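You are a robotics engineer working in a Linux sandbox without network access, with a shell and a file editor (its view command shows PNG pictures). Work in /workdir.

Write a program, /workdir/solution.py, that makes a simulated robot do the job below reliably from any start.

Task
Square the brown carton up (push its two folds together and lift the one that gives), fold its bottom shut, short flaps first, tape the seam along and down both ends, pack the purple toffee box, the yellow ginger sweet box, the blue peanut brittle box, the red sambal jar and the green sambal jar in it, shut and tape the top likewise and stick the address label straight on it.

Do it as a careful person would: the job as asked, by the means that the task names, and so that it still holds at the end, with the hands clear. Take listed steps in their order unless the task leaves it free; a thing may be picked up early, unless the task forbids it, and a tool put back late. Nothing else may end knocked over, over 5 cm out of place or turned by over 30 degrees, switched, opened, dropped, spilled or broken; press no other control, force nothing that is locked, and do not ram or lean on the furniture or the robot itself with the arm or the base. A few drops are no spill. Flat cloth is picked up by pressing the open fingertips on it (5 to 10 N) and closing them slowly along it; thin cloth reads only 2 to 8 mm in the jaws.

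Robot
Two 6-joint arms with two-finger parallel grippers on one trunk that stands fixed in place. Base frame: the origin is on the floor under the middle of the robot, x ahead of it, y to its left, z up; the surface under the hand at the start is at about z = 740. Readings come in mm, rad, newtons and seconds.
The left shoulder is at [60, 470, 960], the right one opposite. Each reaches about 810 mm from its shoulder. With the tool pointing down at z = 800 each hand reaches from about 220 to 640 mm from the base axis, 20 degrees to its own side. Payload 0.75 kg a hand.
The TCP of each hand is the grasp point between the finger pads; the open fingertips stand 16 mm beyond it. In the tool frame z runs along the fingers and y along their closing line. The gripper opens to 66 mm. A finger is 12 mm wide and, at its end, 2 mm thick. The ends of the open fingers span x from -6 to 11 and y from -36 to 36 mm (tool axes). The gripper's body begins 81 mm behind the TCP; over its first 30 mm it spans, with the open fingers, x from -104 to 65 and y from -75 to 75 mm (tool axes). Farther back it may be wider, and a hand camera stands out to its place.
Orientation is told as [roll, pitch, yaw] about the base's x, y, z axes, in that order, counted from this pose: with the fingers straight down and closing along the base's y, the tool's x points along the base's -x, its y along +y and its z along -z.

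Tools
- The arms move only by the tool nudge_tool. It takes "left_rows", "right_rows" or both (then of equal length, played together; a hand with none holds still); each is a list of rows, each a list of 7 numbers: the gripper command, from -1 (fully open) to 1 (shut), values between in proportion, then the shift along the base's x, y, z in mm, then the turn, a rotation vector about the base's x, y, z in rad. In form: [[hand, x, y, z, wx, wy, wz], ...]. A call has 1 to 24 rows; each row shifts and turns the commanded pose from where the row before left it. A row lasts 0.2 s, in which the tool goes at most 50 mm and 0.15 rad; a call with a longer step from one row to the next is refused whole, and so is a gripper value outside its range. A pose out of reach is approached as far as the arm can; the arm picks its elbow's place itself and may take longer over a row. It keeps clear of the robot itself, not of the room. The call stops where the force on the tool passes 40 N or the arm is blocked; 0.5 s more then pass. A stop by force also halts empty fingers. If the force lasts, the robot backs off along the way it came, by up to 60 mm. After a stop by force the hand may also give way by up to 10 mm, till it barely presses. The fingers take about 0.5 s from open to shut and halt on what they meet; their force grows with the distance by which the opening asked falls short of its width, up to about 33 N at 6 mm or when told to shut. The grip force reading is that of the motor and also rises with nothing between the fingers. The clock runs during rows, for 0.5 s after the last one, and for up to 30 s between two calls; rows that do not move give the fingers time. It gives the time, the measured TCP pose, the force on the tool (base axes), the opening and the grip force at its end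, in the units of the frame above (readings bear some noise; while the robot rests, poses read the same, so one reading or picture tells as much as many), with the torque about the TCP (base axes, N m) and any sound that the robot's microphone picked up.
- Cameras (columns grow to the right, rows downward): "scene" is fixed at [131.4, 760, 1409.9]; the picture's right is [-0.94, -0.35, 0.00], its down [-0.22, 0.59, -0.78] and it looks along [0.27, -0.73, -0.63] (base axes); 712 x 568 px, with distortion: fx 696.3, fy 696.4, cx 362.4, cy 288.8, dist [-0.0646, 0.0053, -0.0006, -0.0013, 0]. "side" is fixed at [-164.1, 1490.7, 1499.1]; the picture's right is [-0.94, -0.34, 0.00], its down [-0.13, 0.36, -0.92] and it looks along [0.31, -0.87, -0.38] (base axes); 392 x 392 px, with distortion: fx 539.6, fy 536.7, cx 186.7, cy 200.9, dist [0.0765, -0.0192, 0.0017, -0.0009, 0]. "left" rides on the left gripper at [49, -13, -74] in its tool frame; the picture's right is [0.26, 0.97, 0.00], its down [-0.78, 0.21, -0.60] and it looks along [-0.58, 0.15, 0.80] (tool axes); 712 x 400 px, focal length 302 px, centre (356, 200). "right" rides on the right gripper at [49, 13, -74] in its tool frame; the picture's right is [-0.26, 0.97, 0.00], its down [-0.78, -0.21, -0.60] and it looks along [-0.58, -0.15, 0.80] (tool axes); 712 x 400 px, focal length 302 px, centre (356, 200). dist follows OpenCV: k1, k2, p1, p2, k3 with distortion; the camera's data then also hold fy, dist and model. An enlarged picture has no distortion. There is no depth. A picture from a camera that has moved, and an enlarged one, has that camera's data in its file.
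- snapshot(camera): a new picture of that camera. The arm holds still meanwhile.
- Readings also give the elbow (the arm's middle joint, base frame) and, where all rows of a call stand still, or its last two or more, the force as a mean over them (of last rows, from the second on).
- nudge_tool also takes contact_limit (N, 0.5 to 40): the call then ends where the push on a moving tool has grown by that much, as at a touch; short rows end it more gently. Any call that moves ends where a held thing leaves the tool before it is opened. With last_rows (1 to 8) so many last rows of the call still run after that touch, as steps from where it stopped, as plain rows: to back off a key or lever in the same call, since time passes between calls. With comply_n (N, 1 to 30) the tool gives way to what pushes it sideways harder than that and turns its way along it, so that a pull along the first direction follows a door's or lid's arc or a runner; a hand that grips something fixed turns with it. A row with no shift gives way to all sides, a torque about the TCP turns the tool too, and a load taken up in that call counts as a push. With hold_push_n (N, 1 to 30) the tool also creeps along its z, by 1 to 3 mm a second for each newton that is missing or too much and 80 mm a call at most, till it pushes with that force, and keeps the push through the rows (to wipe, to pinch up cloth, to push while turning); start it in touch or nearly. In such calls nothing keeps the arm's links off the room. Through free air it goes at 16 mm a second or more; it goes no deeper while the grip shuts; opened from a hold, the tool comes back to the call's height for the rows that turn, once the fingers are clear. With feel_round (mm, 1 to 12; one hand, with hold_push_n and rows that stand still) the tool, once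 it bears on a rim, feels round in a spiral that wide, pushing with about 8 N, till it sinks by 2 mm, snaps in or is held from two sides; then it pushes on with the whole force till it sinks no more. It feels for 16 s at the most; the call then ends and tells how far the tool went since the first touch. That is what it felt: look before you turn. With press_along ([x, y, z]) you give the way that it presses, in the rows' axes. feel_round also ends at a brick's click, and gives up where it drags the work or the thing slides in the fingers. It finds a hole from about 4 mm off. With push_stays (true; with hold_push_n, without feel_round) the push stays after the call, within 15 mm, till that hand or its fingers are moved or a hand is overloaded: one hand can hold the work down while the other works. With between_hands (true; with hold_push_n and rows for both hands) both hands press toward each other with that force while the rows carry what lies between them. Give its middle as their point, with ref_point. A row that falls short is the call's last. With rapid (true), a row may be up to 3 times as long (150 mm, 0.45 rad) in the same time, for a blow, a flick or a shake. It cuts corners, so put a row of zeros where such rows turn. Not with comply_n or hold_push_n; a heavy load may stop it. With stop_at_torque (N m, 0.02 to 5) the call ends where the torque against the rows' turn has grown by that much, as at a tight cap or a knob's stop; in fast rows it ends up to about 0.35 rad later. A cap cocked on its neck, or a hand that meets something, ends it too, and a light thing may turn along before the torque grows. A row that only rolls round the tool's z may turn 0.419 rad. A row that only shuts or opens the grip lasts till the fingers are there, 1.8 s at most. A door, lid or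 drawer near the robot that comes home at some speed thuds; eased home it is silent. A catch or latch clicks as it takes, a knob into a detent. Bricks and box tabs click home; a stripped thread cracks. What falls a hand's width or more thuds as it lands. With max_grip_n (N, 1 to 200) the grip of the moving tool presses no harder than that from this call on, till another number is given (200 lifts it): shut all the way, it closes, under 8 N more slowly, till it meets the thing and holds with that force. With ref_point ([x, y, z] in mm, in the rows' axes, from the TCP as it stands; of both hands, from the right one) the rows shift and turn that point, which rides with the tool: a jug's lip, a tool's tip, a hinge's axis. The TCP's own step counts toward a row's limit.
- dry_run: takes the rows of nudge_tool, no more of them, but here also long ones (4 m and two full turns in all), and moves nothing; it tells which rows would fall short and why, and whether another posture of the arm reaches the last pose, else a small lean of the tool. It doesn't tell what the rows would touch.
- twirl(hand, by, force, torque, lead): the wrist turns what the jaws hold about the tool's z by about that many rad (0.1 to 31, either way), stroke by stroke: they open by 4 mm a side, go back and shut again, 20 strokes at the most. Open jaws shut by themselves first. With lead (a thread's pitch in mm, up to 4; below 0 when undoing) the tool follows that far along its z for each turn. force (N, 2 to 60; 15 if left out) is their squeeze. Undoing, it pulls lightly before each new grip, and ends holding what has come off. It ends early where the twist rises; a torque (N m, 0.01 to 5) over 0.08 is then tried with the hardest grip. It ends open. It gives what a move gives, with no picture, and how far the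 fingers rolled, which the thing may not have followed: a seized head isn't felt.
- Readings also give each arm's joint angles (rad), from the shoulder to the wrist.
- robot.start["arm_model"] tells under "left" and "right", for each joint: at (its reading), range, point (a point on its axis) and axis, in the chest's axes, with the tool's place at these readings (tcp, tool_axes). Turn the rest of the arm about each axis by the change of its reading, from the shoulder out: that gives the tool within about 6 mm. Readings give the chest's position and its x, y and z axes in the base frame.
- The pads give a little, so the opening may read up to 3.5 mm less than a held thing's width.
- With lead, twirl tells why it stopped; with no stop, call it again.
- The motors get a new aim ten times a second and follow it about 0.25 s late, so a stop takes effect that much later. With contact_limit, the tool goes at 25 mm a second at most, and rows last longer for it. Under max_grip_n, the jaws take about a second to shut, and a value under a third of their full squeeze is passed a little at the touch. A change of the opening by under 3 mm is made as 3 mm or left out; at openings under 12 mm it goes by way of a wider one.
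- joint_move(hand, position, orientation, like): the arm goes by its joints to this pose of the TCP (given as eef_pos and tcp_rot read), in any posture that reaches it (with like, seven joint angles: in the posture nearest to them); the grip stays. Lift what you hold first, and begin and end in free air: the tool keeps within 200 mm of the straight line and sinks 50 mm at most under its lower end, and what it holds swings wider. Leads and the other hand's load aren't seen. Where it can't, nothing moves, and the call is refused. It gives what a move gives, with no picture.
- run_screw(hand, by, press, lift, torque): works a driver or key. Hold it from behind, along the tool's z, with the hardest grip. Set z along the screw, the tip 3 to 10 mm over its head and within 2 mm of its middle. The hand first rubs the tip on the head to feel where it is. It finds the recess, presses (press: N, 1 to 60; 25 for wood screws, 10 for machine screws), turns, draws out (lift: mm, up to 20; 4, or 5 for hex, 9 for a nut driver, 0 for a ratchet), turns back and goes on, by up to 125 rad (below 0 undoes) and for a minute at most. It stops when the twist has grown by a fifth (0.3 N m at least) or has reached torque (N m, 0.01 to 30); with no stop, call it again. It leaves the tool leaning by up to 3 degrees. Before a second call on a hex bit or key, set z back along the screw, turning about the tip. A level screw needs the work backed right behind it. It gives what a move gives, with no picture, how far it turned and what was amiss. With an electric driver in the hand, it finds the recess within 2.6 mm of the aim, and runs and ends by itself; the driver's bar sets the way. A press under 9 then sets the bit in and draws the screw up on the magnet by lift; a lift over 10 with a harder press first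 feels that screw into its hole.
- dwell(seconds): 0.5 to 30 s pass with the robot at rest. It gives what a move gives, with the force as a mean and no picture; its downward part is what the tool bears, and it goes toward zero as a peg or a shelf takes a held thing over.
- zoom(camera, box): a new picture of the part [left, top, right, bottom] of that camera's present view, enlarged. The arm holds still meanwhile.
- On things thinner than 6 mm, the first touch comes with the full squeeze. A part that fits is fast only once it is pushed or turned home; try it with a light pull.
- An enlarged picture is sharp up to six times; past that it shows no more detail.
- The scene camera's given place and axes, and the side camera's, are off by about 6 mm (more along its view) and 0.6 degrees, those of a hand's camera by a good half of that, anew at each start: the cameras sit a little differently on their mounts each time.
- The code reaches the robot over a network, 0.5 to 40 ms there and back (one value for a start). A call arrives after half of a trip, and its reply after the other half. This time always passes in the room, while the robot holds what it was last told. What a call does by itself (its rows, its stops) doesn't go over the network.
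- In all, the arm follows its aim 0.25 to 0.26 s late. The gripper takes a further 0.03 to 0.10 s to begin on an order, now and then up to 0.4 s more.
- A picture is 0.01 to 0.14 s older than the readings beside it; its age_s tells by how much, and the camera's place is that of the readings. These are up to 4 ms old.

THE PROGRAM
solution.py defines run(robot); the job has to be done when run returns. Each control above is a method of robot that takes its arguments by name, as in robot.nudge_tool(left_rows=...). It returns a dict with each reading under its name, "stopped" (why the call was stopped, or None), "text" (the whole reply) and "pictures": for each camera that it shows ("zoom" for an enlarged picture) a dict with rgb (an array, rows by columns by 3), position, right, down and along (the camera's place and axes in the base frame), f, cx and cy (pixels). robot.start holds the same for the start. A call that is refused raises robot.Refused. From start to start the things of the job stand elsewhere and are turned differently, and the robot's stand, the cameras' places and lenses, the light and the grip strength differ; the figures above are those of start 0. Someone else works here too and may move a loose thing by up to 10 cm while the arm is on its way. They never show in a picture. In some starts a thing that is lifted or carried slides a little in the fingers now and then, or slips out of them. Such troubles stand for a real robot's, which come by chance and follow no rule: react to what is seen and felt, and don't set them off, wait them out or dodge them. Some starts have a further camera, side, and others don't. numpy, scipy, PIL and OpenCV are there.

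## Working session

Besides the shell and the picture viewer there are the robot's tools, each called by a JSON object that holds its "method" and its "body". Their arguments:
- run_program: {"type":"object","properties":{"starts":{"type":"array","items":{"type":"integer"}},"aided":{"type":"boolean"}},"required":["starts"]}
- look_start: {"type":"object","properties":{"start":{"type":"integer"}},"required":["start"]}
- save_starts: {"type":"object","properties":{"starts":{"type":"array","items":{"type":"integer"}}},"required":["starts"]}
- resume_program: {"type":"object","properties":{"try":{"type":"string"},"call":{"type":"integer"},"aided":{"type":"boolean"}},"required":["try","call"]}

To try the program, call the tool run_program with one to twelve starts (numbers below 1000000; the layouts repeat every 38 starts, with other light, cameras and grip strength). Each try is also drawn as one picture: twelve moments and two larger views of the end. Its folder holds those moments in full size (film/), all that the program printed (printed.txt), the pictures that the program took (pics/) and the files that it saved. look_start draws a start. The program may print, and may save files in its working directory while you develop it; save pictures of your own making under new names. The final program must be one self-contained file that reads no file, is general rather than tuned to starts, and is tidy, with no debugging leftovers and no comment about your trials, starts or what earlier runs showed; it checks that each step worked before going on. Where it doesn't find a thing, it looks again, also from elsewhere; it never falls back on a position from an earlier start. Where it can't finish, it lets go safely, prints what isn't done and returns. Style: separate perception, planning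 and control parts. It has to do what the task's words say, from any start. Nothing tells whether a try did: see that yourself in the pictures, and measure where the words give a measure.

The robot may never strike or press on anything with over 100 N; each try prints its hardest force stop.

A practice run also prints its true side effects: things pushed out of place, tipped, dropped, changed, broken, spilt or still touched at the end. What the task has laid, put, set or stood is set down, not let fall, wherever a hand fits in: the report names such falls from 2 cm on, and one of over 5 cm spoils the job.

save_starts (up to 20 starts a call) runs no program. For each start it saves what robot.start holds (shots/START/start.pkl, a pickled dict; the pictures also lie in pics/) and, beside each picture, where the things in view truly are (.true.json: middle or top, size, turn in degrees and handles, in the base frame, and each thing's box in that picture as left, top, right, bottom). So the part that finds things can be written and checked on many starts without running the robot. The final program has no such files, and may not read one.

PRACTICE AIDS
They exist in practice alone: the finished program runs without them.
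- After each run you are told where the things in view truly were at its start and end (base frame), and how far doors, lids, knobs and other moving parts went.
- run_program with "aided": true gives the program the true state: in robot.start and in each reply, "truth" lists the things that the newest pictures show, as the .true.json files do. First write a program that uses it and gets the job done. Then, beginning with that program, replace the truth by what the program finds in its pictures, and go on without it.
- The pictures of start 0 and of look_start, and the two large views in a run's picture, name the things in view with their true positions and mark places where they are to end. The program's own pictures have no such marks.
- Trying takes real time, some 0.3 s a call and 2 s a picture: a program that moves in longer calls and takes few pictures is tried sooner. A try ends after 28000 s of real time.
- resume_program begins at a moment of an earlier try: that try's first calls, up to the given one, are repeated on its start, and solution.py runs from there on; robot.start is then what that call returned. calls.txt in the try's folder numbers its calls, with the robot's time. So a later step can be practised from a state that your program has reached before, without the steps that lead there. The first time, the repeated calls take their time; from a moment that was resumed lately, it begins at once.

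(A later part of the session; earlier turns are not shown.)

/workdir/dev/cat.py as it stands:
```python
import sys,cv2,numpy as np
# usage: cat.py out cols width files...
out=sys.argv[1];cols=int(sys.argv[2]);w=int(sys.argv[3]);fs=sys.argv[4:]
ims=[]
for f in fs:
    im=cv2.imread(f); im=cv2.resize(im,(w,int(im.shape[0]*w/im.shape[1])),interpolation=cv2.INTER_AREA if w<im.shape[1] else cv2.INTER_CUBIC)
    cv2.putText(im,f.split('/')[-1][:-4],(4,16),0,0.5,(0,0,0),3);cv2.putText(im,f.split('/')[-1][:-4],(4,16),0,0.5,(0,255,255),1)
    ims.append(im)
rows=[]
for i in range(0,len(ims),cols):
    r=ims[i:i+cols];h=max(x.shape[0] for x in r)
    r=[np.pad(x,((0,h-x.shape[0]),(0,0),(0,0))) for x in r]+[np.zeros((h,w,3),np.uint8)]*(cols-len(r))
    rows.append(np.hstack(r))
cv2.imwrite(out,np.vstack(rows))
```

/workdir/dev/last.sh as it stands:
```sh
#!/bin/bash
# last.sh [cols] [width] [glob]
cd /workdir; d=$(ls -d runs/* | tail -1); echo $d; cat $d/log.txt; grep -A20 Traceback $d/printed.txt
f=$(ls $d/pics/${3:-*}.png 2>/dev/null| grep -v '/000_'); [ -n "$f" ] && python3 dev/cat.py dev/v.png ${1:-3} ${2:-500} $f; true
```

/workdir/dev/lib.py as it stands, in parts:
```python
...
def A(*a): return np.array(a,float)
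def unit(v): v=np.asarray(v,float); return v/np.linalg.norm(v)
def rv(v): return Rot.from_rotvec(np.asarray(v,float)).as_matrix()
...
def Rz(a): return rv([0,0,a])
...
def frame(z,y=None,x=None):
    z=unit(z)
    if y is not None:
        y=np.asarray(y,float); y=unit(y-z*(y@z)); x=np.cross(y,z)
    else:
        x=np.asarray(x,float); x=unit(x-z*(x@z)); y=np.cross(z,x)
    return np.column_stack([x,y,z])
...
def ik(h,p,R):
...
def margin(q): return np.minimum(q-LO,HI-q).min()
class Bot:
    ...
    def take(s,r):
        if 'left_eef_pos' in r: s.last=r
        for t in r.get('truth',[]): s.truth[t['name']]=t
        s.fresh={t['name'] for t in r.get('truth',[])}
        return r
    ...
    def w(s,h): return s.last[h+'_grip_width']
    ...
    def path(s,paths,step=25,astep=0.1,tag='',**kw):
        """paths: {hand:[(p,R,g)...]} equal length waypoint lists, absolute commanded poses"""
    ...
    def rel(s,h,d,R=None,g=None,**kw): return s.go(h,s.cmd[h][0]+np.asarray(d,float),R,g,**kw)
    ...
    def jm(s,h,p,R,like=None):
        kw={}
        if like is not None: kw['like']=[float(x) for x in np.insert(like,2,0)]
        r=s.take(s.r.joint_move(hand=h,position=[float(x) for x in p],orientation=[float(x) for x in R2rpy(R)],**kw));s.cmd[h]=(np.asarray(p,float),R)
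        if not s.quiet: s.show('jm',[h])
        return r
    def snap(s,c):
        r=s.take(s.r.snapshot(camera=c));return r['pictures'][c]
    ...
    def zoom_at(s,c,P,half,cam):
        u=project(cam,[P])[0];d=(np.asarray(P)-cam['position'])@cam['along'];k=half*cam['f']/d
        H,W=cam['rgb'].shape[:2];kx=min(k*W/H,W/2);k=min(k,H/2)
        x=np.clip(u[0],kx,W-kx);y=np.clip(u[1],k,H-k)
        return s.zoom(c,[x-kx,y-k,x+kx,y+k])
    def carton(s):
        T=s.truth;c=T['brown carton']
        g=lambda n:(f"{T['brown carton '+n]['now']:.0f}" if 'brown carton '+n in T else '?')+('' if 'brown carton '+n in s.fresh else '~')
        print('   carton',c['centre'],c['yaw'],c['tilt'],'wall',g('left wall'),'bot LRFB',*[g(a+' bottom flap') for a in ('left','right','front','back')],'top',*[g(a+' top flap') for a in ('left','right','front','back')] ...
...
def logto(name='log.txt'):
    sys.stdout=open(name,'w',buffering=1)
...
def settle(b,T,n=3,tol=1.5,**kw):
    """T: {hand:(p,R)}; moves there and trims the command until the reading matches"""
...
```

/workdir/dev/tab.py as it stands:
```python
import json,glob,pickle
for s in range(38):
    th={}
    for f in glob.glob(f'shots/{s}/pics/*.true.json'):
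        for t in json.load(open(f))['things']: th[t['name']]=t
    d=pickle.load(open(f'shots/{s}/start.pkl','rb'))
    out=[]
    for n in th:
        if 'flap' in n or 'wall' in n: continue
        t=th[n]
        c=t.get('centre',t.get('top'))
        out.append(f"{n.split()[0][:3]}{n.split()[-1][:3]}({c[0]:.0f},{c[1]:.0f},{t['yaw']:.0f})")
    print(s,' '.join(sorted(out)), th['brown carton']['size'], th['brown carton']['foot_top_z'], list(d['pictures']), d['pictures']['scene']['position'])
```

```bash
cd /workdir; cat solution.py; ls runs/009_start3; cat runs/009_start3/calls.txt | cut -c1-200; cat runs/009_start3/log.txt | cut -c1-260 | head -80
```

```text
import sys;sys.path.insert(0,'/workdir/dev')
from lib import *
import pickle
def run(robot):
    logto()
    b=Bot(robot);cam=robot.start['pictures']['scene'];h='right';out=[]
    b.go('left',A(300,400,1050),R0)
    P=A(450,-100,950);d=unit(cam['position']-P)
    z=unit(np.cross(d,A(1,0,0)));z*=np.sign(z[1])
    for R,g in ((frame(z,x=-d),-1),(frame(z,x=-d),1),(frame(z,y=d),1)):
        b.go(h,P,R,g);b.grip(h,g);c=b.zoom_at('scene',P-z*90,140,cam);out.append((c,b.p(h),b.R(h)))
    pickle.dump(out,open('o.pkl','wb'))
calls.txt
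film
film.png
log.txt
pics
printed.txt
solution.py
1 4.2 s nudge_tool
2 4.9 s nudge_tool
3 6.0 s nudge_tool
4 7.5 s nudge_tool
5 9.1 s nudge_tool
6 10.4 s nudge_tool
7 11.7 s nudge_tool
8 11.7 s zoom
9 13.1 s nudge_tool
10 14.4 s nudge_tool
11 15.7 s nudge_tool
12 15.7 s zoom
13 17.4 s nudge_tool
14 19.1 s nudge_tool
15 19.2 s zoom
16 20.5 s nudge_tool
17 23.8 s nudge_tool
18 23.8 s zoom
19 26.0 s nudge_tool
20 27.7 s nudge_tool
21 29.4 s nudge_tool
22 31.1 s nudge_tool
23 32.5 s nudge_tool
24 32.5 s zoom
25 53.0 s dwell
26 53.0 s zoom
 t=7.5 | l p=[406.6 118.  758.8] dp=[-2.   6.1  1.4] dR=[-0.4  1.4 -0.2] F=[-2.   1.8  2.4] w=66.0/0 | r p=[ 442.7 -319.8  763.6] dp=[ -1.4 -23.4  11.2] dR=[ 0.7  2.6 -0.4] F=[-13.3 -16.6  25.2] w=66.0/0
   carton [414.0, -10.0, 742.0] -84.0 0 wall 2 bot LRFB 0 -0 0~ 0~ top 0 -0 0 ?~
 t=9.1 | r p=[ 446.4 -308.3  774.8] dp=[  3.5 -26.4  -6.5] dR=[-0.6  2.8 -2.8] F=[ 1.3 -9.9 -1.4] w=66.0/0
   carton [420.0, -8.0, 744.0] -82.0 1 wall 2 bot LRFB 0 -0 0~ 0 top 0 -0 0~ ?~
 t=10.4 | r p=[ 447.  -304.1  802.4] dp=[  4.8 -29.9  -6.8] dR=[-0.7  2.6 -2.8] F=[  1.3 -11.6  -1.5] w=66.0/0
   carton [421.0, -7.0, 746.0] -81.0 2 wall 9 bot LRFB 0 -0 0~ 0 top 0 -0 0~ ?~
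 t=11.7 | r p=[ 447.3 -291.8  830.8] dp=[  6.2 -30.   -4.6] dR=[-0.6  2.5 -2.7] F=[  0.2 -12.9   1. ] w=66.0/0
   carton [423.0, -7.0, 742.0] -81.0 0 wall 24 bot LRFB 0 -0 0~ 0 top 0 -0 0~ ?~
   carton [423.0, -7.0, 742.0] -81.0 0 wall 24 bot LRFB 0 -0 0~ 0 top 0 -0 0~ ?~
 t=13.1 | r p=[ 447.6 -276.6  856.4] dp=[  8.  -31.8  -2.6] dR=[-0.7  2.3 -2.4] F=[ -1.6 -13.5   5.6] w=66.0/0
   carton [425.0, -6.0, 742.0] -81.0 0 wall 34 bot LRFB 0 -0 0~ 0 top 0 -0 0~ ?~
 t=14.4 | r p=[ 447.3 -256.3  880.7] dp=[  9.5 -32.3   1.4] dR=[-0.6  2.  -2. ] F=[ -4.  -16.5  10.9] w=66.0/0
   carton [427.0, -5.0, 742.0] -81.0 0 wall 44 bot LRFB 0 -0 0~ 0 top 0 -0 0~ ?~
 t=15.7 | r p=[ 445.8 -224.6  906.8] dp=[ 10.1 -24.8  11.1] dR=[ 0.2  1.5 -1.6] F=[ -6.9 -15.9  17.7] w=66.0/0
   carton [430.0, -3.0, 742.0] -80.0 0 wall 58 bot LRFB 0 -0 0~ 0 top 0 -0 0~ ?~
   carton [430.0, -3.0, 742.0] -80.0 0 wall 58 bot LRFB 0 -0 0~ 0 top 0 -0 0~ ?~
 t=17.4 | r p=[ 436.1 -163.8  932. ] dp=[ 4.  -4.9 20.4] dR=[ 1.8  1.2 -0.6] F=[-2.1 -6.2 16.3] w=66.0/0
   carton [431.0, -3.0, 742.0] -80.0 0 wall 81 bot LRFB 0 0 0~ 0 top 0 -0 0~ ?~
 t=19.1 | r p=[ 449.6 -153.4  933.7] dp=[ 21.3 -38.3  17.3] dR=[-0.1  1.  -2.6] F=[-10.8 -26.1  22. ] w=66.0/0
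   carton [442.0, 0.0, 742.0] -79.0 0 wall 84 bot LRFB 0 6 0~ 0 top 0 -0 0~ ?~
   carton [442.0, 0.0, 742.0] -79.0 0 wall 84 bot LRFB 0 6 0~ 0 top 0 -0 0~ ?~
 t=20.5 | r p=[ 463.8 -144.3  935.4] dp=[ 39.4 -73.   25.8] dR=[-0.8 -1.  -3.4] F=[-2.  -6.1  7.4] w=66.0/0 ## stopped in row 5 (right hand): the force on the tool passed its limit at 48 N (the readings are from after the stop); the commanded pose is now the m
   carton [450.0, 5.0, 742.0] -79.0 0 wall 85 bot LRFB 0 3 0~ -0 top 0 -0 0~ ?~
 t=23.8 | r p=[ 470.4 -104.3  937.6] dp=[ 49.5 -73.9  45.9] dR=[ 2.  -2.3 -4.5] F=[1.1 0.1 2.9] w=66.0/0 ## stopped in row 14 (right hand): the force on the tool passed its limit at 40 N (the readings are from after the stop); the commanded pose is now the mea
   carton [479.0, 17.0, 742.0] -86.0 0 wall 94 bot LRFB 0 2 0~ -0 top 0 -0 0~ ?~
   carton [479.0, 17.0, 742.0] -86.0 0 wall 94 bot LRFB 0 2 0~ -0 top 0 -0 0~ ?~
 t=23.8 | l p=[460.1 178.3 759.3] dp=[51.5 66.4  1.9] dR=[-0.9  2.7 11.4] F=[ 0.3  0.6 -1.3] w=66.0/0 | r p=[ 470.4 -104.3  937.6] dp=[0. 0. 0.] dR=[0. 0. 0.] F=[1.1 0.1 2.9] w=66.0/0 ## stopped in row 14 (right hand): the force on the tool passed its limit at
 t=26.0 | r p=[455.8 -92.8 935.5] dp=[ 31.4 -21.5  25.9] dR=[ 1.8 -3.  -3.5] F=[ 5.9 -6.2 14.6] w=64.7/0
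   carton [488.0, 13.0, 746.0] -91.0 4 wall 100 bot LRFB 1 1 0~ -0 top 0 -0 0~ ?~
 t=27.7 | r p=[ 435.4 -118.1  926.7] dp=[ 7.1 -3.  10.3] dR=[ 0.9 -1.4 -0.7] F=[3.2 0.  5.3] w=66.0/0
   carton [478.0, 18.0, 742.0] -94.0 0 wall 90 bot LRFB 1 1 0~ -0 top 0 -0 0~ ?~
 t=29.4 | r p=[ 435.6 -161.5  919.9] dp=[ 3.5 -2.6  8.3] dR=[ 0.5 -0.9 -0.2] F=[ 0.8 -1.5  4.3] w=66.0/0
   carton [479.0, 20.0, 742.0] -93.0 0 wall 74 bot LRFB 1 1 0~ -0 top 0 -0 0~ ?~
 t=31.1 | r p=[ 436.7 -203.7  897.7] dp=[ 1.  -3.9  2. ] dR=[ 0.1 -0.1 -0.4] F=[ 3.1 -0.3  0.3] w=66.0/0
   carton [479.0, 25.0, 742.0] -92.0 0 wall 56 bot LRFB 1 1 0~ -0 top 0 -0 0~ ?~
 t=32.5 | r p=[ 442.2 -280.9  896.2] dp=[-0.5 -1.4  0.5] dR=[ 0.3  0.3 -0.1] F=[ 2.1  0.6 -1.2] w=66.0/0
   carton [479.0, 25.0, 742.0] -92.0 0 wall 36 bot LRFB 1 1 0 -0 top 0 -0~ 0~ ?~
   carton [479.0, 25.0, 742.0] -92.0 0 wall 36 bot LRFB 1 1 0 -0 top 0 -0~ 0~ ?~
```

View /workdir/runs/009_start3/film.png

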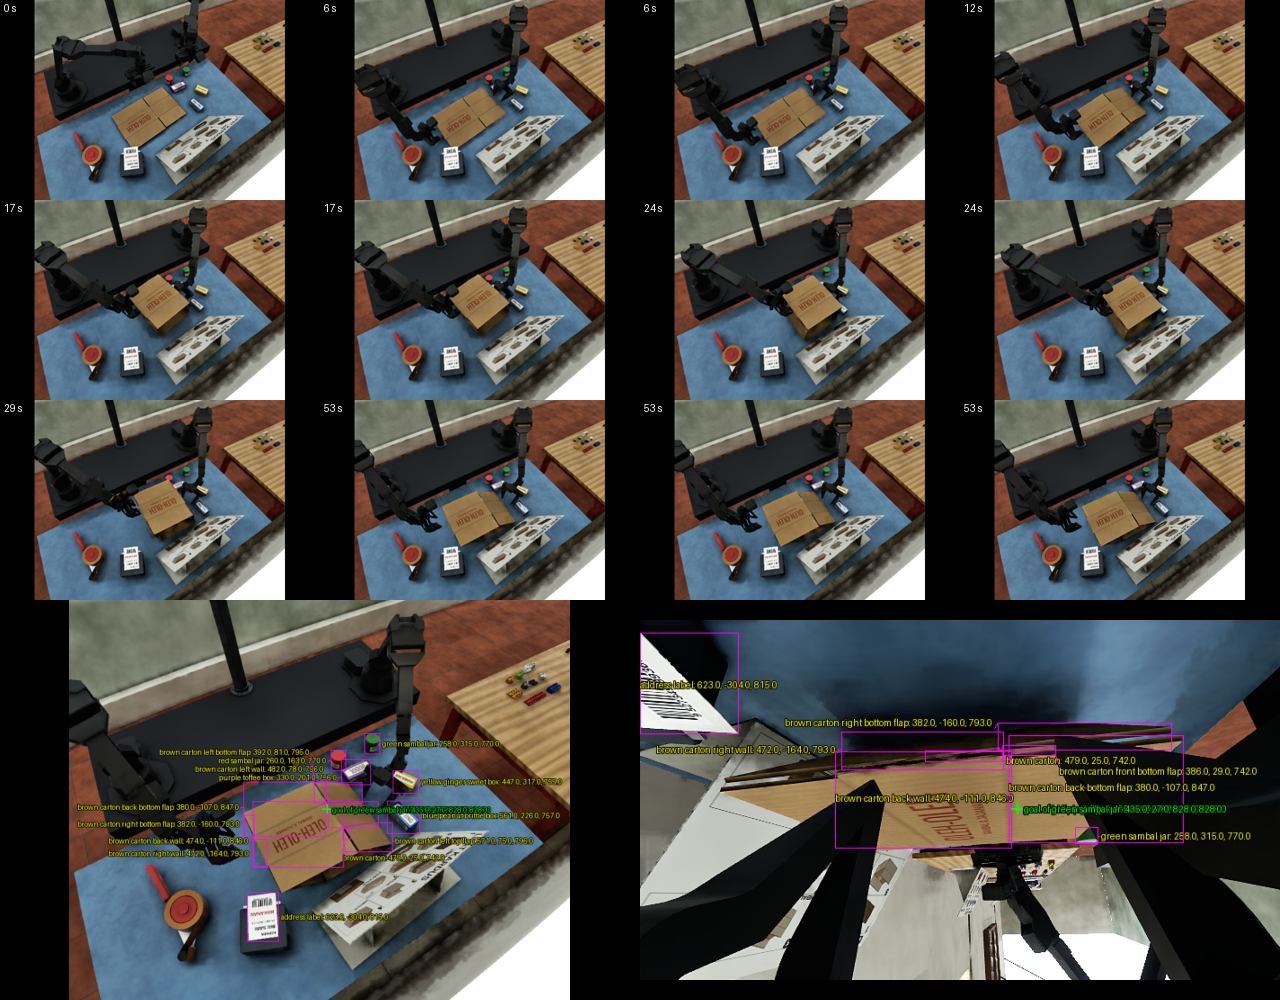

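```bash
cd /workdir; cat runs/009_start3/solution.py; python3 dev/tab.py; ls shots/3 shots/3/pics; cat shots/3/pics/000_scene.true.json | head -c 5000
```

```text
import sys;sys.path.insert(0,'/workdir/dev')
from lib import *
def run(robot):
    logto()
    b=Bot(robot);cam=robot.start['pictures']['scene']
    c=b.truth['brown carton'];C=A(*c['centre']);u=Rz(c['yaw']*D)@A(1,0,0);v=np.cross(Z,u)
    RL=frame(-Z+u*.7,x=-u);RR=frame(-Z-u*.7,x=u)
    L=C-u*132;L[2]=747;Rr=C+u*305;Rr[2]=747
    b.quiet=True
    settle(b,{'left':(tip2tcp(L+Z*60,RL),RL),'right':(tip2tcp(Rr+Z*60,RR),RR)},n=1)
    b.path({h:[(b.cmd[h][0]-Z*63,None)] for h in SH})
    b.quiet=False
    def pic(): b.zoom_at('scene',C+u*60+Z*60,230,cam);b.carton()
    b.path({'left':[(b.cmd['left'][0]+u*20,None)],'right':[(b.cmd['right'][0]-u*25,None)]},step=5);b.carton()
    base=b.cmd['right'][0]
    for th in (10,20,30,40,50,60,75,90,105,120):
        t=th*D;p=base-u*170*(1-np.cos(t))-u*12+Z*(170*np.sin(t)-th/15)
        b.go('right',p,step=8);b.carton()
        if th in (30,60,90,120):pic()
    b.show()
    for th in (105,90,75,60):
        t=th*D;p=base-u*170*(1-np.cos(t))-u*12+Z*(170*np.sin(t)-th/15)
        b.go('right',p,step=8);b.carton()
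    b.rel('right',u*80);pic()
    b.take(robot.dwell(seconds=20));pic()
0 addlab(585,-350,-90) blubox(345,196,-42) brocar(365,-15,-90) broins(320,-15,-90) grejar(368,352,102) purbox(563,90,173) redjar(239,319,177) yelbox(570,3,31) [240.0, 101.0, 4.0] [740.0, 743.0] ['scene', 'right', 'left', 'side'] [ 131.4  760.  1409.9]
1 addlab(737,-315,-116) blubox(308,73,-8) brocar(455,-108,-71) broins(413,-122,-71) grejar(292,351,-108) purbox(378,418,86) redjar(443,134,-176) yelbox(557,281,-16) [240.0, 101.0, 4.0] [740.0, 743.0] ['scene', 'right', 'left', 'side'] [ 189.3  770.9 1551.8]
2 addlab(631,-363,-82) blubox(552,-2,-112) brocar(337,-20,-61) broins(298,-42,-61) grejar(231,329,174) purbox(322,398,-110) redjar(426,192,108) yelbox(569,267,-171) [240.0, 101.0, 4.0] [740.0, 743.0] ['scene', 'right', 'left', 'side'] [-115.1 -642.1 2019.3]
3 addlab(623,-304,-113) blubox(524,213,12) brocar(414,-7,-85) broins(370,-11,-85) grejar(258,315,127) purbox(335,192,-92) redjar(260,163,-19) yelbox(447,317,-151) [240.0, 101.0, 4.0] [740.0, 743.0] ['scene', 'right', 'left', 'side'] [ 856.1 -247.5 1685.4]
4 addlab(715,-410,-106) blubox(608,136,156) brocar(393,-76,-79) broins(350,-85,-79) grejar(321,322,-142) purbox(389,123,-176) redjar(565,51,-9) yelbox(456,285,-115) [240.0, 101.0, 4.0] [740.0, 743.0] ['scene', 'right', 'left', 'side'] [ 151.3  675.2 1540.6]
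5 addlab(699,-217,-97) blubox(462,274,102) brocar(384,76,-90) broins(339,76,-90) grejar(255,310,-14) purbox(337,301,-96) redjar(565,380,-54) yelbox(416,471,91) [240.0, 101.0, 4.0] [740.0, 743.0] ['scene', 'right', 'left', 'side'] [  94.4 -392.2 1717.4]
6 addlab(676,-249,-113) blubox(533,297,-169) brocar(424,54,-89) broins(379,53,-89) grejar(438,317,94) purbox(296,373,-163) redjar(247,484,144) yelbox(328,241,-37) [240.0, 101.0, 4.0] [740.0, 743.0] ['scene', 'right', 'left', 'side'] [ 141.7  144.2 1865.2]
7 addlab(726,-375,-120) blubox(361,319,117) brocar(372,-102,-96) broins(327,-98,-96) grejar(299,138,164) purbox(584,219,-150) redjar(389,163,9) yelbox(484,56,103) [240.0, 101.0, 4.0] [740.0, 743.0] ['scene', 'right', 'left', 'side'] [ 111.1 -733.2 1565.6]
8 addlab(585,-250,-90) blubox(307,348,-36) brocar(365,85,-90) broins(320,85,-90) grejar(346,254,117) purbox(285,479,-48) redjar(404,423,-14) yelbox(498,409,23) [240.0, 101.0, 4.0] [740.0, 743.0] ['scene', 'right', 'left', 'side'] [ 149.1  910.2 1419. ]
9 addlab(611,-388,-126) blubox(379,209,-57) brocar(270,-83,-71) broins(228,-98,-71) grejar(218,349,-147) purbox(532,26,106) redjar(245,184,-107) yelbox(412,319,168) [240.0, 101.0, 4.0] [740.0, 743.0] ['scene', 'right', 'left', 'side'] [ 614.4  596.2 1643. ]
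10 addlab(710,-342,-57) blubox(563,210,83) brocar(404,-87,-121) broins(365,-64,-121) grejar(337,338,6) purbox(356,176,-50) redjar(251,119,-10) yelbox(457,298,115) [240.0, 101.0, 4.0] [740.0, 743.0] ['scene', 'right', 'left', 'side'] [ 765.   435.3 1711.6]
11 addlab(660,-364,-123) blubox(418,384,-144) brocar(439,-113,-110) broins(397,-97,-110) grejar(339,273,-178) purbox(433,137,-166) redjar(593,96,87) yelbox(469,228,12) [240.0, 101.0, 4.0] [740.0, 743.0] ['scene', 'right', 'left', 'side'] [-365.  -783.3 2262.6]
12 addlab(622,-428,-97) blubox(516,76,168) brocar(282,-74,-85) broins(238,-78,-85) grejar(250,297,-153) purbox(408,164,11) redjar(253,191,123) yelbox(547,-104,70) [240.0, 101.0, 4.0] [740.0, 743.0] ['scene', 'right', 'left', 'side'] [ 307.7  779.1 1417.4]
13 addlab(588,-410,-89) blubox(545,-91,-72) brocar(359,-17,-79) broins(316,-26,-79) carlea(714,31,-95) grejar(251,209,-152) labfee(614,-409,-89) purbox(266,333,169) redgun(367,-561,-12) redjar(485,196,5) yelbox(445,317,28) [240.0, 101.0, 4.0] [740.0, 743.0] ['scene', 'right', 'left', 'side'] [-133.7 -693.1 1634.8]
14 addlab(585,-300,-90) blubox(555,336,47) brocar(365,35,-90) broins(320,35,-90) grejar(237,315,-173) purbox(400,371,-168) redjar(217,404,125) yelbox(448,280,-87) [240.0, 101.0, 4.0] [740.0, 743.0] ['scene', 'right', 'left', 'side'] [-350.5 -905.  2175. ]
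15 addlab(713,-378,-56) blubox(613,264,-148) brocar(392,-96,-87) broins(348,-98,-87) grejar(289,107,88) purbox(438,149,-31) redjar(255,226,176) yelbox(385,343,85) [240.0, 101.0, 4.0] [740.0, 743.0] ['scene', 'right', 'left', 'side'] [ 143.6 -764.7 2027.2]
16 addlab(662,-294,-115) blubox(551,180,-35) brocar(381,31,-105) broins(338,43,-105) grejar(249,423,65) purbox(433,294,-61) redjar(319,220,2) yelbox(314,312,5) [240.0, 101.0, 4.0] [740.0, 743.0] ['scene', 'right', 'left', 'side'] [ 217.9  628.8 1721.6]
17 addlab(656,-359,-58) blubox(449,206,138) brocar(333,-27,-74) broins(290,-40,-74) grejar(570,246,-39) purbox(252,350,-94) redjar(337,174,-113) yelbox(524,93,177) [240.0, 101.0, 4.0] [740.0, 743.0] ['scene', 'right', 'left', 'side'] [ 203.4  784.6 1483.6]
18 addlab(640,-343,-70) blubox(548,44,119) brocar(328,-35,-93) broins(283,-33,-93) grejar(234,314,-11) purbox(547,267,-78) redjar(353,242,-151) yelbox(363,367,105) [240.0, 101.0, 4.0] [740.0, 743.0] ['scene', 'right', 'left', 'side'] [ 399.4  805.  1516.1]
19 addlab(729,-443,-57) blubox(615,86,-154) brocar(441,-87,-94) broins(396,-84,-94) grejar(440,253,-59) purbox(570,316,-124) redjar(367,102,13) yelbox(499,149,-17) [240.0, 101.0, 4.0] [740.0, 743.0] ['scene', 'right', 'left', 'side'] [ 296.9  292.5 1836.4]
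20 addlab(710,-319,-64) blubox(506,298,124) brocar(408,31,-101) broins(364,40,-101) grejar(423,498,-12) purbox(402,324,-82) redjar(371,221,78) yelbox(288,250,74) [240.0, 101.0, 4.0] [740.0, 743.0] ['scene', 'right', 'left', 'side'] [ -951.2 -1398.3  2022. ]
21 addlab(585,-250,-90) blubox(316,254,-123) brocar(391,25,-96) broins(347,30,-96) grejar(211,415,-169) purbox(360,397,92) redjar(414,215,174) yelbox(511,232,-31) [240.0, 101.0, 4.0] [740.0, 743.0] ['scene', 'right', 'left', 'side'] [ 200.4  883.  1431.9]
22 addlab(585,-300,-90) blubox(560,40,58) brocar(365,35,-90) broins(320,35,-90) grejar(242,392,-79) purbox(384,407,53) redjar(556,228,-166) yelbox(420,301,19) [240.0, 101.0, 4.0] [740.0, 743.0] ['scene', 'right', 'left', 'side'] [ 188.   814.9 1518.1]
23 addlab(696,-339,-60) blubox(591,193,132) brocar(420,-36,-76) broins(377,-47,-76) grejar(419,325,134) purbox(552,353,-174) redjar(323,144,141) yelbox(457,200,-36) [240.0, 101.0, 4.0] [740.0, 743.0] ['scene', 'right', 'left', 'side'] [ 822.5  556.4 1595.6]
24 addlab(650,-203,-101) blubox(585,95,8) brocar(363,60,-76) broins(319,49,-76) grejar(502,397,-180) purbox(313,363,84) redgun(496,-403,-9) redjar(386,434,170) yelbox(486,272,117) [240.0, 101.0, 4.0] [740.0, 743.0] ['scene', 'right', 'left', 'side'] [  45.  -689.1 1629.3]
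25 addlab(585,-200,-90) blubox(558,445,104) brocar(365,135,-90) broins(320,135,-90) grejar(253,486,-95) purbox(394,378,-52) redjar(390,479,171) yelbox(579,189,-85) [240.0, 101.0, 4.0] [740.0, 743.0] ['scene', 'right', 'left', 'side'] [ -74.   612.7 1637.4]
26 addlab(685,-250,-90) blubox(679,365,179) brocar(465,85,-90) broins(420,85,-90) grejar(319,446,-176) purbox(489,298,-166) redjar(332,299,37) yelbox(442,471,134) [240.0, 101.0, 4.0] [740.0, 743.0] ['scene', 'right', 'left', 'side'] [  57.9  898.9 1393.1]
27 addlab(738,-374,-90) blubox(609,189,-152) brocar(339,-8,-89) broins(294,-9,-89) grejar(441,231,144) purbox(329,332,-118) redjar(327,185,-138) yelbox(577,68,116) [240.0, 101.0, 4.0] [740.0, 743.0] ['scene', 'right', 'left', 'side'] [  90.8  797.4 1412. ]
28 addlab(673,-350,-116) blubox(550,191,31) brocar(413,-22,-115) broins(373,-3,-115) grejar(537,334,-101) purbox(336,275,43) redjar(248,124,65) yelbox(448,199,101) [240.0, 101.0, 4.0] [740.0, 743.0] ['scene', 'right', 'left', 'side'] [ 810.9  979.2 1654. ]
29 addlab(635,-300,-90) blubox(594,120,-84) brocar(415,35,-90) broins(370,35,-90) grejar(366,315,166) purbox(317,421,-9) redjar(281,260,-49) yelbox(586,281,-110) [240.0, 101.0, 4.0] [740.0, 743.0] ['scene', 'right', 'left', 'side'] [ 233.   835.4 1426. ]
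30 addlab(615,-385,-114) blubox(630,230,-94) brocar(384,-43,-93) broins(340,-41,-93) grejar(334,244,92) purbox(474,166,-17) redjar(295,144,180) yelbox(488,290,34) [240.0, 101.0, 4.0] [740.0, 743.0] ['scene', 'right', 'left', 'side'] [ 699.1 -630.4 1599.3]
31 addlab(645,-306,-123) blubox(312,236,-160) brocar(345,25,-93) broins(300,27,-93) grejar(287,412,-29) purbox(391,408,49) redjar(547,40,94) yelbox(430,277,-89) [240.0, 101.0, 4.0] [740.0, 743.0] ['scene', 'right', 'left', 'side'] [ 282.3 -734.7 1517.6]
32 addlab(684,-312,-99) blubox(556,-81,103) brocar(382,-41,-84) broins(337,-46,-84) carlea(733,45,-94) grejar(491,319,-8) purbox(263,171,-160) redgun(429,-476,29) redjar(261,389,-68) yelbox(329,288,-67) [240.0, 101.0, 4.0] [740.0, 743.0] ['scene', 'right', 'left', 'side'] [ 271.2 -893.2 1612. ]
33 addlab(664,-318,-76) blubox(582,159,-83) brocar(412,-54,-108) broins(369,-40,-108) grejar(340,359,7) purbox(352,207,121) redjar(488,243,-102) yelbox(506,371,27) [240.0, 101.0, 4.0] [740.0, 743.0] ['scene', 'right', 'left', 'side'] [  97.1  580.9 1632.4]
34 addlab(591,-283,-93) blubox(557,260,-33) brocar(388,52,-114) broins(348,71,-114) grejar(272,419,-143) purbox(430,390,167) redjar(249,245,-41) yelbox(405,276,133) [240.0, 101.0, 4.0] [740.0, 743.0] ['scene', 'right', 'left', 'side'] [  88.4  839.4 1418.8]
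35 addlab(673,-199,-107) blubox(612,131,93) brocar(376,137,-72) broins(333,123,-72) grejar(613,355,176) purbox(494,465,24) redjar(340,406,-91) yelbox(463,353,-132) [240.0, 101.0, 4.0] [740.0, 743.0] ['scene', 'right', 'left', 'side'] [  73.4  810.1 1499. ]
36 addlab(618,-253,-85) blubox(604,27,-124) brocar(413,-6,-103) broins(369,4,-103) grejar(269,328,25) purbox(412,224,92) redjar(366,360,-142) yelbox(521,357,-32) [240.0, 101.0, 4.0] [740.0, 743.0] ['scene', 'right', 'left', 'side'] [ 255.8  830.6 1394. ]
37 addlab(618,-354,-81) blubox(341,223,40) brocar(315,-52,-91) broins(270,-52,-91) grejar(316,330,129) purbox(563,-1,-112) redjar(227,219,-94) yelbox(511,250,-46) [240.0, 101.0, 4.0] [740.0, 743.0] ['scene', 'right', 'left', 'side'] [ 164.8 -773.5 1481.5]
shots/3:
pics
start.pkl

shots/3/pics:
000_left.json
000_left.png
000_left.true.json
000_right.json
000_right.png
000_right.true.json
000_scene.json
000_scene.png
000_scene.true.json
000_side.json
000_side.png
000_side.true.json
{"time_s": 0.0, "things": [{"name": "brown carton", "centre": [414.0, -7.0, 742.0], "size": [240.0, 101.0, 4.0], "yaw": -85.0, "tilt": 0, "foot_top_z": [740.0, 743.0]}, {"name": "purple toffee box", "centre": [335.0, 192.0, 756.0], "size": [105.0, 48.0, 32.0], "yaw": -92.0, "tilt": 0, "foot_top_z": [740.0, 772.0], "box": [385, 228, 431, 265]}, {"name": "brown carton inside", "top": [370.0, -11.0, 828.0], "size": [228.0, 158.0], "yaw": -85.0}, {"name": "yellow ginger sweet box", "centre": [447.0, 317.0, 755.0], "size": [85.0, 50.0, 30.0], "yaw": -151.0, "tilt": 0, "foot_top_z": [740.0, 770.0], "box": [454, 240, 496, 274]}, {"name": "blue peanut brittle box", "centre": [524.0, 213.0, 757.0], "size": [95.0, 45.0, 35.0], "yaw": 12.0, "tilt": 0, "foot_top_z": [740.0, 775.0], "box": [439, 277, 484,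 320]}, {"name": "red sambal jar", "centre": [260.0, 163.0, 770.0], "size": [51.0, 51.0, 60.0], "yaw": -19.0, "tilt": 0, "foot_top_z": [740.0, 800.0], "box": [372, 213, 393, 242]}, {"name": "green sambal jar", "centre": [258.0, 315.0, 770.0], "size": [51.0, 51.0, 60.0], "yaw": 127.0, "tilt": 0, "foot_top_z": [740.0, 800.0], "box": [420, 189, 441, 218]}, {"name": "address label", "centre": [623.0, -304.0, 815.0], "size": [76.0, 114.0, 0.0], "yaw": -113.0, "tilt": 0, "foot_top_z": [814.0, 816.0], "box": [253, 415, 297, 484]}, {"name": "brown carton front bottom flap", "centre": [321.0, -16.0, 742.0], "handles": [[282.0, 20.0, 742.0]], "moves": "turns", "axis": [-0.09, 1.0, 0.0], "pivot": [364.0, -11.0, 742.0], "now": 0.0, "shut_open": [90.0, 0.0], "box": [307, 247, 362, 303]}, {"name": "brown carton left bottom flap", "centre": [321.0, 20.0, 749.0], "handles": [[289.0, -11.0, 750.0]], "moves": "turns", "axis": [0.09, -0.99, 0.03], "pivot": [364.0, 24.0, 749.0], "now": 0.0, "shut_open": [90.0, 0.0], "box": [308, 247, 383, 303]}, {"name": "brown carton back bottom flap", "centre": [337.0, -185.0, 752.0], "handles": [[306.0, -227.0, 752.0]], "moves": "turns", "axis": [0.09, -1.0, 0.0], "pivot": [380.0, -181.0, 752.0], "now": 0.0, "shut_open": [90.0, 0.0], "box": [219, 278, 325, 359]}, {"name": "brown carton left wall", "centre": [411.0, 28.0, 749.0], "moves": "turns", "axis": [-1.0, -0.09, 0.0], "pivot": [419.0, -56.0, 750.0], "now": 2.0, "shut_open": [90.0, 0.0], "box": [327, 269, 409, 334]}, {"name": "brown carton back wall", "centre": [430.0, -176.0, 752.0], "moves": "turns", "axis": [-1.0, -0.09, 0.0], "pivot": [441.0, -295.0, 750.0], "now": 178.0, "shut_open": [90.0, 0.0], "box": [235, 302, 352, 396]}, {"name": "brown carton right bottom flap", "centre": [344.0, -219.0,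 745.0], "handles": [[307.0, -195.0, 744.0]], "moves": "turns", "axis": [-0.09, 0.99, -0.03], "pivot": [387.0, -215.0, 745.0], "now": -0.0, "shut_open": [90.0, 0.0]}, {"name": "brown carton right wall", "centre": [433.0, -211.0, 745.0], "moves": "turns", "axis": [-1.0, -0.09, 0.0], "pivot": [425.0, -126.0, 743.0], "now": 2.0, "shut_open": [90.0, 0.0]}, {"name": "brown carton front top flap", "centre": [507.0, 2.0, 742.0], "handles": [[542.0, 5.0, 742.0]], "moves": "turns", "axis": [0.09, -1.0, 0.0], "pivot": [464.0, -2.0, 742.0], "now": 0.0, "shut_open": [90.0, 0.0], "box": [349, 323, 432, 382]}]}
```

```bash
cd /workdir; cat > solution.py <<'E'
import sys;sys.path.insert(0,'/workdir/dev')
from lib import *
def run(robot):
    logto()
    b=Bot(robot);cam=b.snap('scene')
    c=b.truth['brown carton'];C=A(*c['centre']);u=Rz(c['yaw']*D)@A(1,0,0);v=np.cross(Z,u)
    def pic(): b.zoom_at('scene',C+Z*60,260,cam);b.carton()
    b.rel('left',-u*20+Z*60);b.rel('left',-u*120+Z*120);b.carton()
    arc=lambda t:170*(u*np.cos(t*D)+Z*np.sin(t*D))
    t0=81
    for th in (90,100,110,120,130,140,150):
        b.rel('right',arc(th)-arc(t0),step=8);t0=th;b.carton()
        if th in (110,150):pic()
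    for th in (140,130,120,110,100):
        b.rel('right',arc(th)-arc(t0)+Z*4,step=8);t0=th;b.carton()
    b.rel('right',u*60+Z*40,step=8);pic()
    b.take(robot.dwell(seconds=20));pic()
E
```

```text
(no output)
```

{"method": "resume_program", "body": {"try": "009_start3", "call": 13, "aided": true}}

```text
start 3: the program ran to its end; ended at 60 s after 21 calls; force stops 0; side effects: none; picture: runs/016_start3/film.png
truly, at the start (base frame, mm): brown carton middle [414.0, -7.0, 742.0], turned -85.0 degrees; purple toffee box middle [335.0, 192.0, 756.0], turned -92.0 degrees; brown carton inside top [370.0, -11.0, 828.0], turned -85.0 degrees; yellow ginger sweet box middle [447.0, 317.0, 755.0], turned -151.0 degrees; blue peanut brittle box middle [524.0, 213.0, 757.0], turned 12.0 degrees; red sambal jar middle [260.0, 163.0, 770.0], turned -19.0 degrees; green sambal jar middle [258.0, 315.0, 770.0], turned 127.0 degrees; address label middle [623.0, -304.0, 815.0], turned -113.0 degrees; brown carton front bottom flap middle [321.0, -16.0, 742.0], turned to 0.0 degrees (shut 90.0, open 0.0); brown carton left bottom flap middle [321.0, 20.0, 749.0], turned to 0.0 degrees (shut 90.0, open 0.0); brown carton back bottom flap middle [337.0, -185.0, 752.0], turned to 0.0 degrees (shut 90.0, open 0.0); brown carton left wall middle [411.0, 28.0, 749.0], turned to 2.0 degrees (shut 90.0, open 0.0); brown carton back wall middle [430.0, -176.0, 752.0], turned to 178.0 degrees (shut 90.0, open 0.0); brown carton right bottom flap middle [344.0, -219.0, 745.0], turned to -0.0 degrees (shut 90.0, open 0.0); brown carton right wall middle [433.0, -211.0, 745.0], turned to 2.0 degrees (shut 90.0, open 0.0); brown carton front top flap middle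 [507.0, 2.0, 742.0], turned to 0.0 degrees (shut 90.0, open 0.0)
truly, at the end (base frame, mm): brown carton middle [434.0, 68.0, 742.0], turned -85.0 degrees; purple toffee box middle [324.0, 254.0, 756.0], turned -82.0 degrees; brown carton inside top [390.0, 64.0, 828.0], turned -85.0 degrees; yellow ginger sweet box middle [447.0, 317.0, 755.0], turned -151.0 degrees; blue peanut brittle box middle [529.0, 245.0, 757.0], turned 3.0 degrees; red sambal jar middle [255.0, 170.0, 770.0], turned -13.0 degrees; green sambal jar middle [258.0, 315.0, 770.0], turned 127.0 degrees; address label middle [623.0, -304.0, 815.0], turned -113.0 degrees; brown carton left wall middle [424.0, 176.0, 828.0], turned to 81.3 degrees (shut 90.0, open 0.0); brown carton left bottom flap middle [334.0, 167.0, 828.0], turned to 1.3 degrees (shut 90.0, open 0.0); brown carton right wall middle [446.0, -66.0, 827.0], turned to 81.3 degrees (shut 90.0, open 0.0); brown carton right bottom flap middle [357.0, -73.0, 827.0], turned to 1.5 degrees (shut 90.0, open 0.0); brown carton left top flap middle [514.0, 184.0, 828.0], turned to 1.3 degrees (shut 90.0, open 0.0); brown carton right top flap middle [536.0, -58.0, 827.0], turned to 0.0 degrees (shut 90.0, open 0.0); brown carton back wall middle [436.0, 42.0, 914.0], turned to 98.7 degrees (shut 90.0, open 0.0); brown carton back bottom flap middle [343.0, 34.0, 914.0], turned to 0.0 degrees (shut 90.0, open 0.0)
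truly, parts that move: brown carton front bottom flap turns from 90 (shut) to 0 (open) degrees: 0 at the start, 0 to 1.1 on the way, 0 at the end; brown carton left bottom flap turns from 90 (shut) to 0 (open) degrees: 0 at the start, 0 to 1.6 on the way, 1.3 at the end; brown carton back bottom flap turns from 90 (shut) to 0 (open) degrees: 0 at the start, 0 to 0 on the way, 0 at the end; brown carton left wall turns from 90 (shut) to 0 (open) degrees: 2 at the start, 2 to 135 on the way, 81.3 at the end; brown carton back wall turns from 90 (shut) to 0 (open) degrees: 178 at the start, 45 to 178 on the way, 98.7 at the end; brown carton right bottom flap turns from 90 (shut) to 0 (open) degrees: -0 at the start, -0.2 to 2.1 on the way, 1.5 at the end; brown carton right wall turns from 90 (shut) to 0 (open) degrees: 2 at the start, 2 to 135 on the way, 81.3 at the end; brown carton front top flap turns from 90 (shut) to 0 (open) degrees: 0 at the start, 0 to 0 on the way, 0 at the end
```

```bash
cd /workdir; dev/last.sh 2 500 '*zoom' | cut -c1-220
```

```text
runs/016_start3
 t=18.6 | l p=[401.  130.2 810.1] dp=[-11.  -17.2  -7.9] dR=[-0.1  0.7 -1.7] F=[ 2.3 -0.3 -2.2] w=66.0/0
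 t=20.5 | l p=[383.9 247.3 935.7] dp=[ -7.3 -18.3  -2.3] dR=[-0.6  0.5 -1.8] F=[ 1.9 -0.1 -0.2] w=66.0/0
   carton [431.0, -3.0, 742.0] -80.0 0 wall 81 bot LRFB 0 0 ?~ 0 top 0~ -0 ?~ 0
 t=21.8 | r p=[ 430.3 -132.1  934.9] dp=[-1.2  5.6  0.6] dR=[ 0.5 -0.1  0.2] F=[-2.2 -2.2 13.9] w=66.0/0
   carton [431.0, -3.0, 742.0] -80.0 0 wall 92 bot LRFB 0 1 ?~ 0 top 0~ -0 ?~ 0
 t=23.1 | r p=[419.5 -98.1 930. ] dp=[-6.9 10.5 -1.7] dR=[0.4 0.2 0.8] F=[-2.   0.5 11.5] w=66.0/0
   carton [431.0, -3.0, 743.0] -80.0 2 wall 104 bot LRFB 0~ 2 ?~ 0 top 0 -0 ?~ 0
 t=24.5 | r p=[416.7 -83.1 904.7] dp=[ -4.7  -2.6 -19.3] dR=[-2.1  1.   1. ] F=[-1.4 -2.3  0.5] w=66.0/0
   carton [427.0, 24.0, 742.0] -82.0 0 wall 102 bot LRFB 0 2 ?~ 0 top -0 0 ?~ 0~
   carton [427.0, 24.0, 742.0] -82.0 0 wall 102 bot LRFB 0 2 ?~ 0 top -0 0 ?~ 0~
 t=25.8 | r p=[413.  -56.9 891.8] dp=[ -3.7  -2.9 -19.7] dR=[-2.1  1.   0.9] F=[-2.  -3.4  1.3] w=66.0/0
   carton [429.0, 39.0, 742.0] -82.0 0 wall 108 bot LRFB 1 2 ?~ 0 top 0 0 ?~ 0~
 t=27.1 | r p=[409.7 -33.2 876.7] dp=[ -2.8  -3.1 -17.8] dR=[-2.   0.7  0.9] F=[-1.7 -3.8  1.4] w=66.0/0
   carton [429.0, 46.0, 742.0] -83.0 0 wall 118 bot LRFB 1 2 1 0 top 0~ 0 ?~ 0~
 t=28.5 | r p=[405.5 -11.7 855.8] dp=[ -3.4  -2.2 -17.8] dR=[-2.1  0.5  1. ] F=[-2.3 -2.7  2. ] w=66.0/0
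   carton [429.0, 43.0, 744.0] -84.0 1 wall 134 bot LRFB 1 1 0 0 top 0~ 0 ?~ 0~
 t=29.8 | r p=[411.2   7.3 852.2] dp=[5.3 0.  2.9] dR=[-0.1 -0.1  0.1] F=[-4.1 -9.4 17.7] w=66.0/0
   carton [435.0, 59.0, 742.0] -84.0 0 wall 135 bot LRFB 2 2 -0 0 top 0~ 0 ?~ 0~
   carton [435.0, 59.0, 742.0] -84.0 0 wall 135 bot LRFB 2 2 -0 0 top 0~ 0 ?~ 0~
 t=31.3 | r p=[400.9  -5.7 846.9] dp=[ -8.    3.8 -30.7] dR=[-2.6  1.2  1.5] F=[ 2.6  1.7 -0.5] w=66.0/0
   carton [434.0, 60.0, 742.0] -85.0 0 wall 133 bot LRFB 1 2 0 0 top 0~ 0 ?~ 0~
 t=32.9 | r p=[404.2 -25.  872.7] dp=[ -8.3   5.1 -29.8] dR=[-2.5  1.5  1.3] F=[ 2.4  2.6 -1.6] w=66.0/0
   carton [434.0, 68.0, 742.0] -85.0 0 wall 114 bot LRFB 1 2 0 0 top 0~ 0 ?~ 0~
 t=34.4 | r p=[408.8 -47.9 894.8] dp=[ -7.9   6.1 -28.7] dR=[-2.4  1.5  1.3] F=[ 2.9  1.7 -1.3] w=66.0/0
   carton [434.0, 68.0, 742.0] -85.0 0 wall 101 bot LRFB 1 2 0~ 0 top 1 0 ?~ 0~
 t=35.7 | r p=[415.3 -74.6 912.3] dp=[ -6.1   5.9 -27.7] dR=[-2.4  1.4  1.3] F=[ 2.5  2.  -0.8] w=66.0/0
   carton [434.0, 68.0, 742.0] -85.0 0 wall 89 bot LRFB 1 2 0~ 0 top 1 0 ?~ 0~
 t=37.0 | r p=[ 420.  -102.2  925. ] dp=[ -6.4   6.4 -26.7] dR=[-2.4  1.5  1.4] F=[ 3.3  2.1 -1. ] w=66.0/0
   carton [434.0, 68.0, 742.0] -85.0 0 wall 82 bot LRFB 1 2 0~ 0 top 1 0 ?~ 0~
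 t=39.5 | r p=[ 430.9 -160.1  966.6] dp=[ -5.9   7.6 -25.1] dR=[-1.9  1.7  1.4] F=[3.7 1.8 0.1] w=66.0/0
   carton [434.0, 68.0, 742.0] -85.0 0 wall 81 bot LRFB 1 2 0~ 0 top 1 0 ?~ 0~
   carton [434.0, 68.0, 742.0] -85.0 0 wall 81 bot LRFB 1 2 0~ 0 top 1 0 ?~ 0~
```

```bash
cd /workdir; ls runs | tail -3; cat runs/016_start3/calls.txt | tail -5
```

```text
014_start3
015_start3
016_start3
30 37.0 s nudge_tool
31 39.5 s nudge_tool
32 39.5 s zoom
33 60.1 s dwell
34 60.1 s zoom
```

View /workdir/dev/v.png

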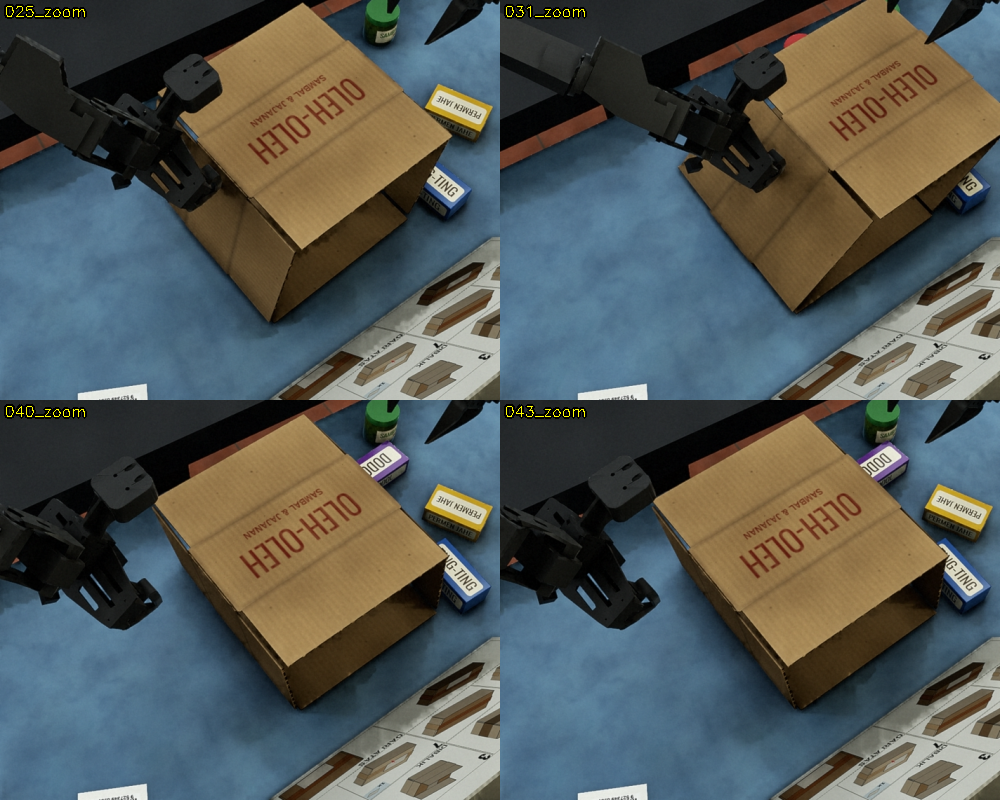

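```bash
cd /workdir; cat >> dev/lib.py <<'E'
def best_q(h,p,R,near=None):
    S=[q for q in ik(h,p,R)]
    if not S: return None,-9
    if near is None: q=max(S,key=margin)
    else: q=min(S,key=lambda q:np.abs(q-near).sum())
    return q,margin(q)
def path_margin(h,poses):
    """for each wrist branch the least joint margin along the poses"""
    out=[]
    for br in (0,1):
        m=9;prev=None;q0=None
        for p,R in poses:
            S=ik(h,p,R)
            if not S: m=-9;break
            q=S[br]
            if prev is not None: q=prev+(q-prev+np.pi)%(2*np.pi)-np.pi
            else: q0=q
            prev=q;m=min(m,margin(q))
        out.append((round(m,2),q0))
    return out
E
cat > /tmp/t.py <<'E'
import sys;sys.path.insert(0,'/workdir/dev')
from lib import *
C0=A(434,55,827);u=Rz(-85*D)@A(1,0,0);v=np.cross(Z,u);C1=A(380,-40,890)
for beta in (0,15,25):
  for al in (45,):
    for sx in (1,-1):
      for h,s in (('left',-1),('right',1)):
        t=-v*np.cos(al*D)+Z*np.sin(al*D)
        z=-(s*u*np.cos(beta*D)+t*np.sin(beta*D));R=frame(z,x=-t*sx);P=[]
        for a in np.linspace(0,1,10):
            Q=rv(-u*a*np.pi/2);P.append((C0+(C1-C0)*a+Q@(s*u*120-z*16),Q@R))
        print(beta,al,sx,h,[m for m,q in path_margin(h,P)])
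print(rv(-u*np.pi/2)@(-v))
E
python3 /tmp/t.py
```

```text
0 45 1 left [np.float64(-1.2), np.float64(0.35)]
0 45 1 right [np.float64(-1.32), np.float64(0.24)]
0 45 -1 left [np.float64(0.37), np.float64(-1.2)]
0 45 -1 right [np.float64(0.24), np.float64(-1.32)]
15 45 1 left [np.float64(-1.46), np.float64(0.54)]
15 45 1 right [np.float64(-1.54), np.float64(0.4)]
15 45 -1 left [np.float64(0.54), np.float64(-1.46)]
15 45 -1 right [np.float64(0.41), np.float64(-1.54)]
25 45 1 left [np.float64(-1.67), np.float64(0.64)]
25 45 1 right [np.float64(-1.69), np.float64(0.4)]
25 45 -1 left [np.float64(0.64), np.float64(-1.67)]
25 45 -1 right [np.float64(0.51), np.float64(-1.69)]
[-0. -0.  1.]
```

```bash
cd /workdir; cat >> dev/lib.py <<'E'
def pick_branch(h,poses):
    return max(path_margin(h,poses),key=lambda t:t[0])
def allc(b):
    for n,t in b.truth.items():
        if n.startswith('brown') and n in b.fresh: print('      ',n[13:],t.get('centre',t.get('top')),t.get('now',''),t.get('axis',''))
E
cat > solution.py <<'E'
import sys;sys.path.insert(0,'/workdir/dev')
from lib import *
def run(robot):
    logto()
    b=Bot(robot) if 'left_eef_pos' in robot.start else None
    if b is None:
        robot.start=robot.dwell(seconds=.5);b=Bot(robot)
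    cam=b.snap('scene')
    u=Rz(-85*D)@A(1,0,0);v=np.cross(Z,u);C0=A(435,55,828);C1=A(380,-40,900)
    def pic(): b.zoom_at('scene',(C0+C1)/2,280,cam);b.carton()
    t=unit(-v+Z);beta=28*D;G={}
    for h,s in (('left',-1),('right',1)):
        z=-(s*u*np.cos(beta)+t*np.sin(beta));R=frame(z,x=-t);G[h]=(s,Z*15-s*u*4+s*u*124-z*16,R)
        P=[(C0+(C1-C0)*a+rv(-u*a*np.pi/2)@G[h][1],rv(-u*a*np.pi/2)@R) for a in np.linspace(0,1,10)]
        m,q=pick_branch(h,P);print(h,m)
        b.rel(h,Z*60);b.jm(h,C0+G[h][1]+s*u*50+Z*90,R,like=q)
    settle(b,{h:(C0+o+s*u*30,R) for h,(s,o,R) in G.items()},n=2);pic()
    b.path({h:[(b.cmd[h][0]-G[h][0]*u*52,None)] for h in G},step=8);pic()
    base={h:(b.cmd[h][0]-C0,b.cmd[h][1]) for h in G}
    def at(C,a): return {h:(C+rv(-u*a)@o,rv(-u*a)@R) for h,(o,R) in base.items()}
    def run_(L):
        W=[at(*l) for l in L];b.path({h:[w[h] for w in W] for h in G},step=15,astep=.06)
    run_([(C0+Z*100,0)]);pic()
    run_([(C0+Z*100+(C1+Z*30-C0-Z*100)*a,a*np.pi/2) for a in np.linspace(0,1,10)[1:]]);pic();allc(b)
    run_([(C1-Z*22,np.pi/2)]);pic()
    b.path({h:[(b.cmd[h][0]+G[h][0]*u*70,None)] for h in G},step=8);pic();allc(b)
E
```

```text
(no output)
```

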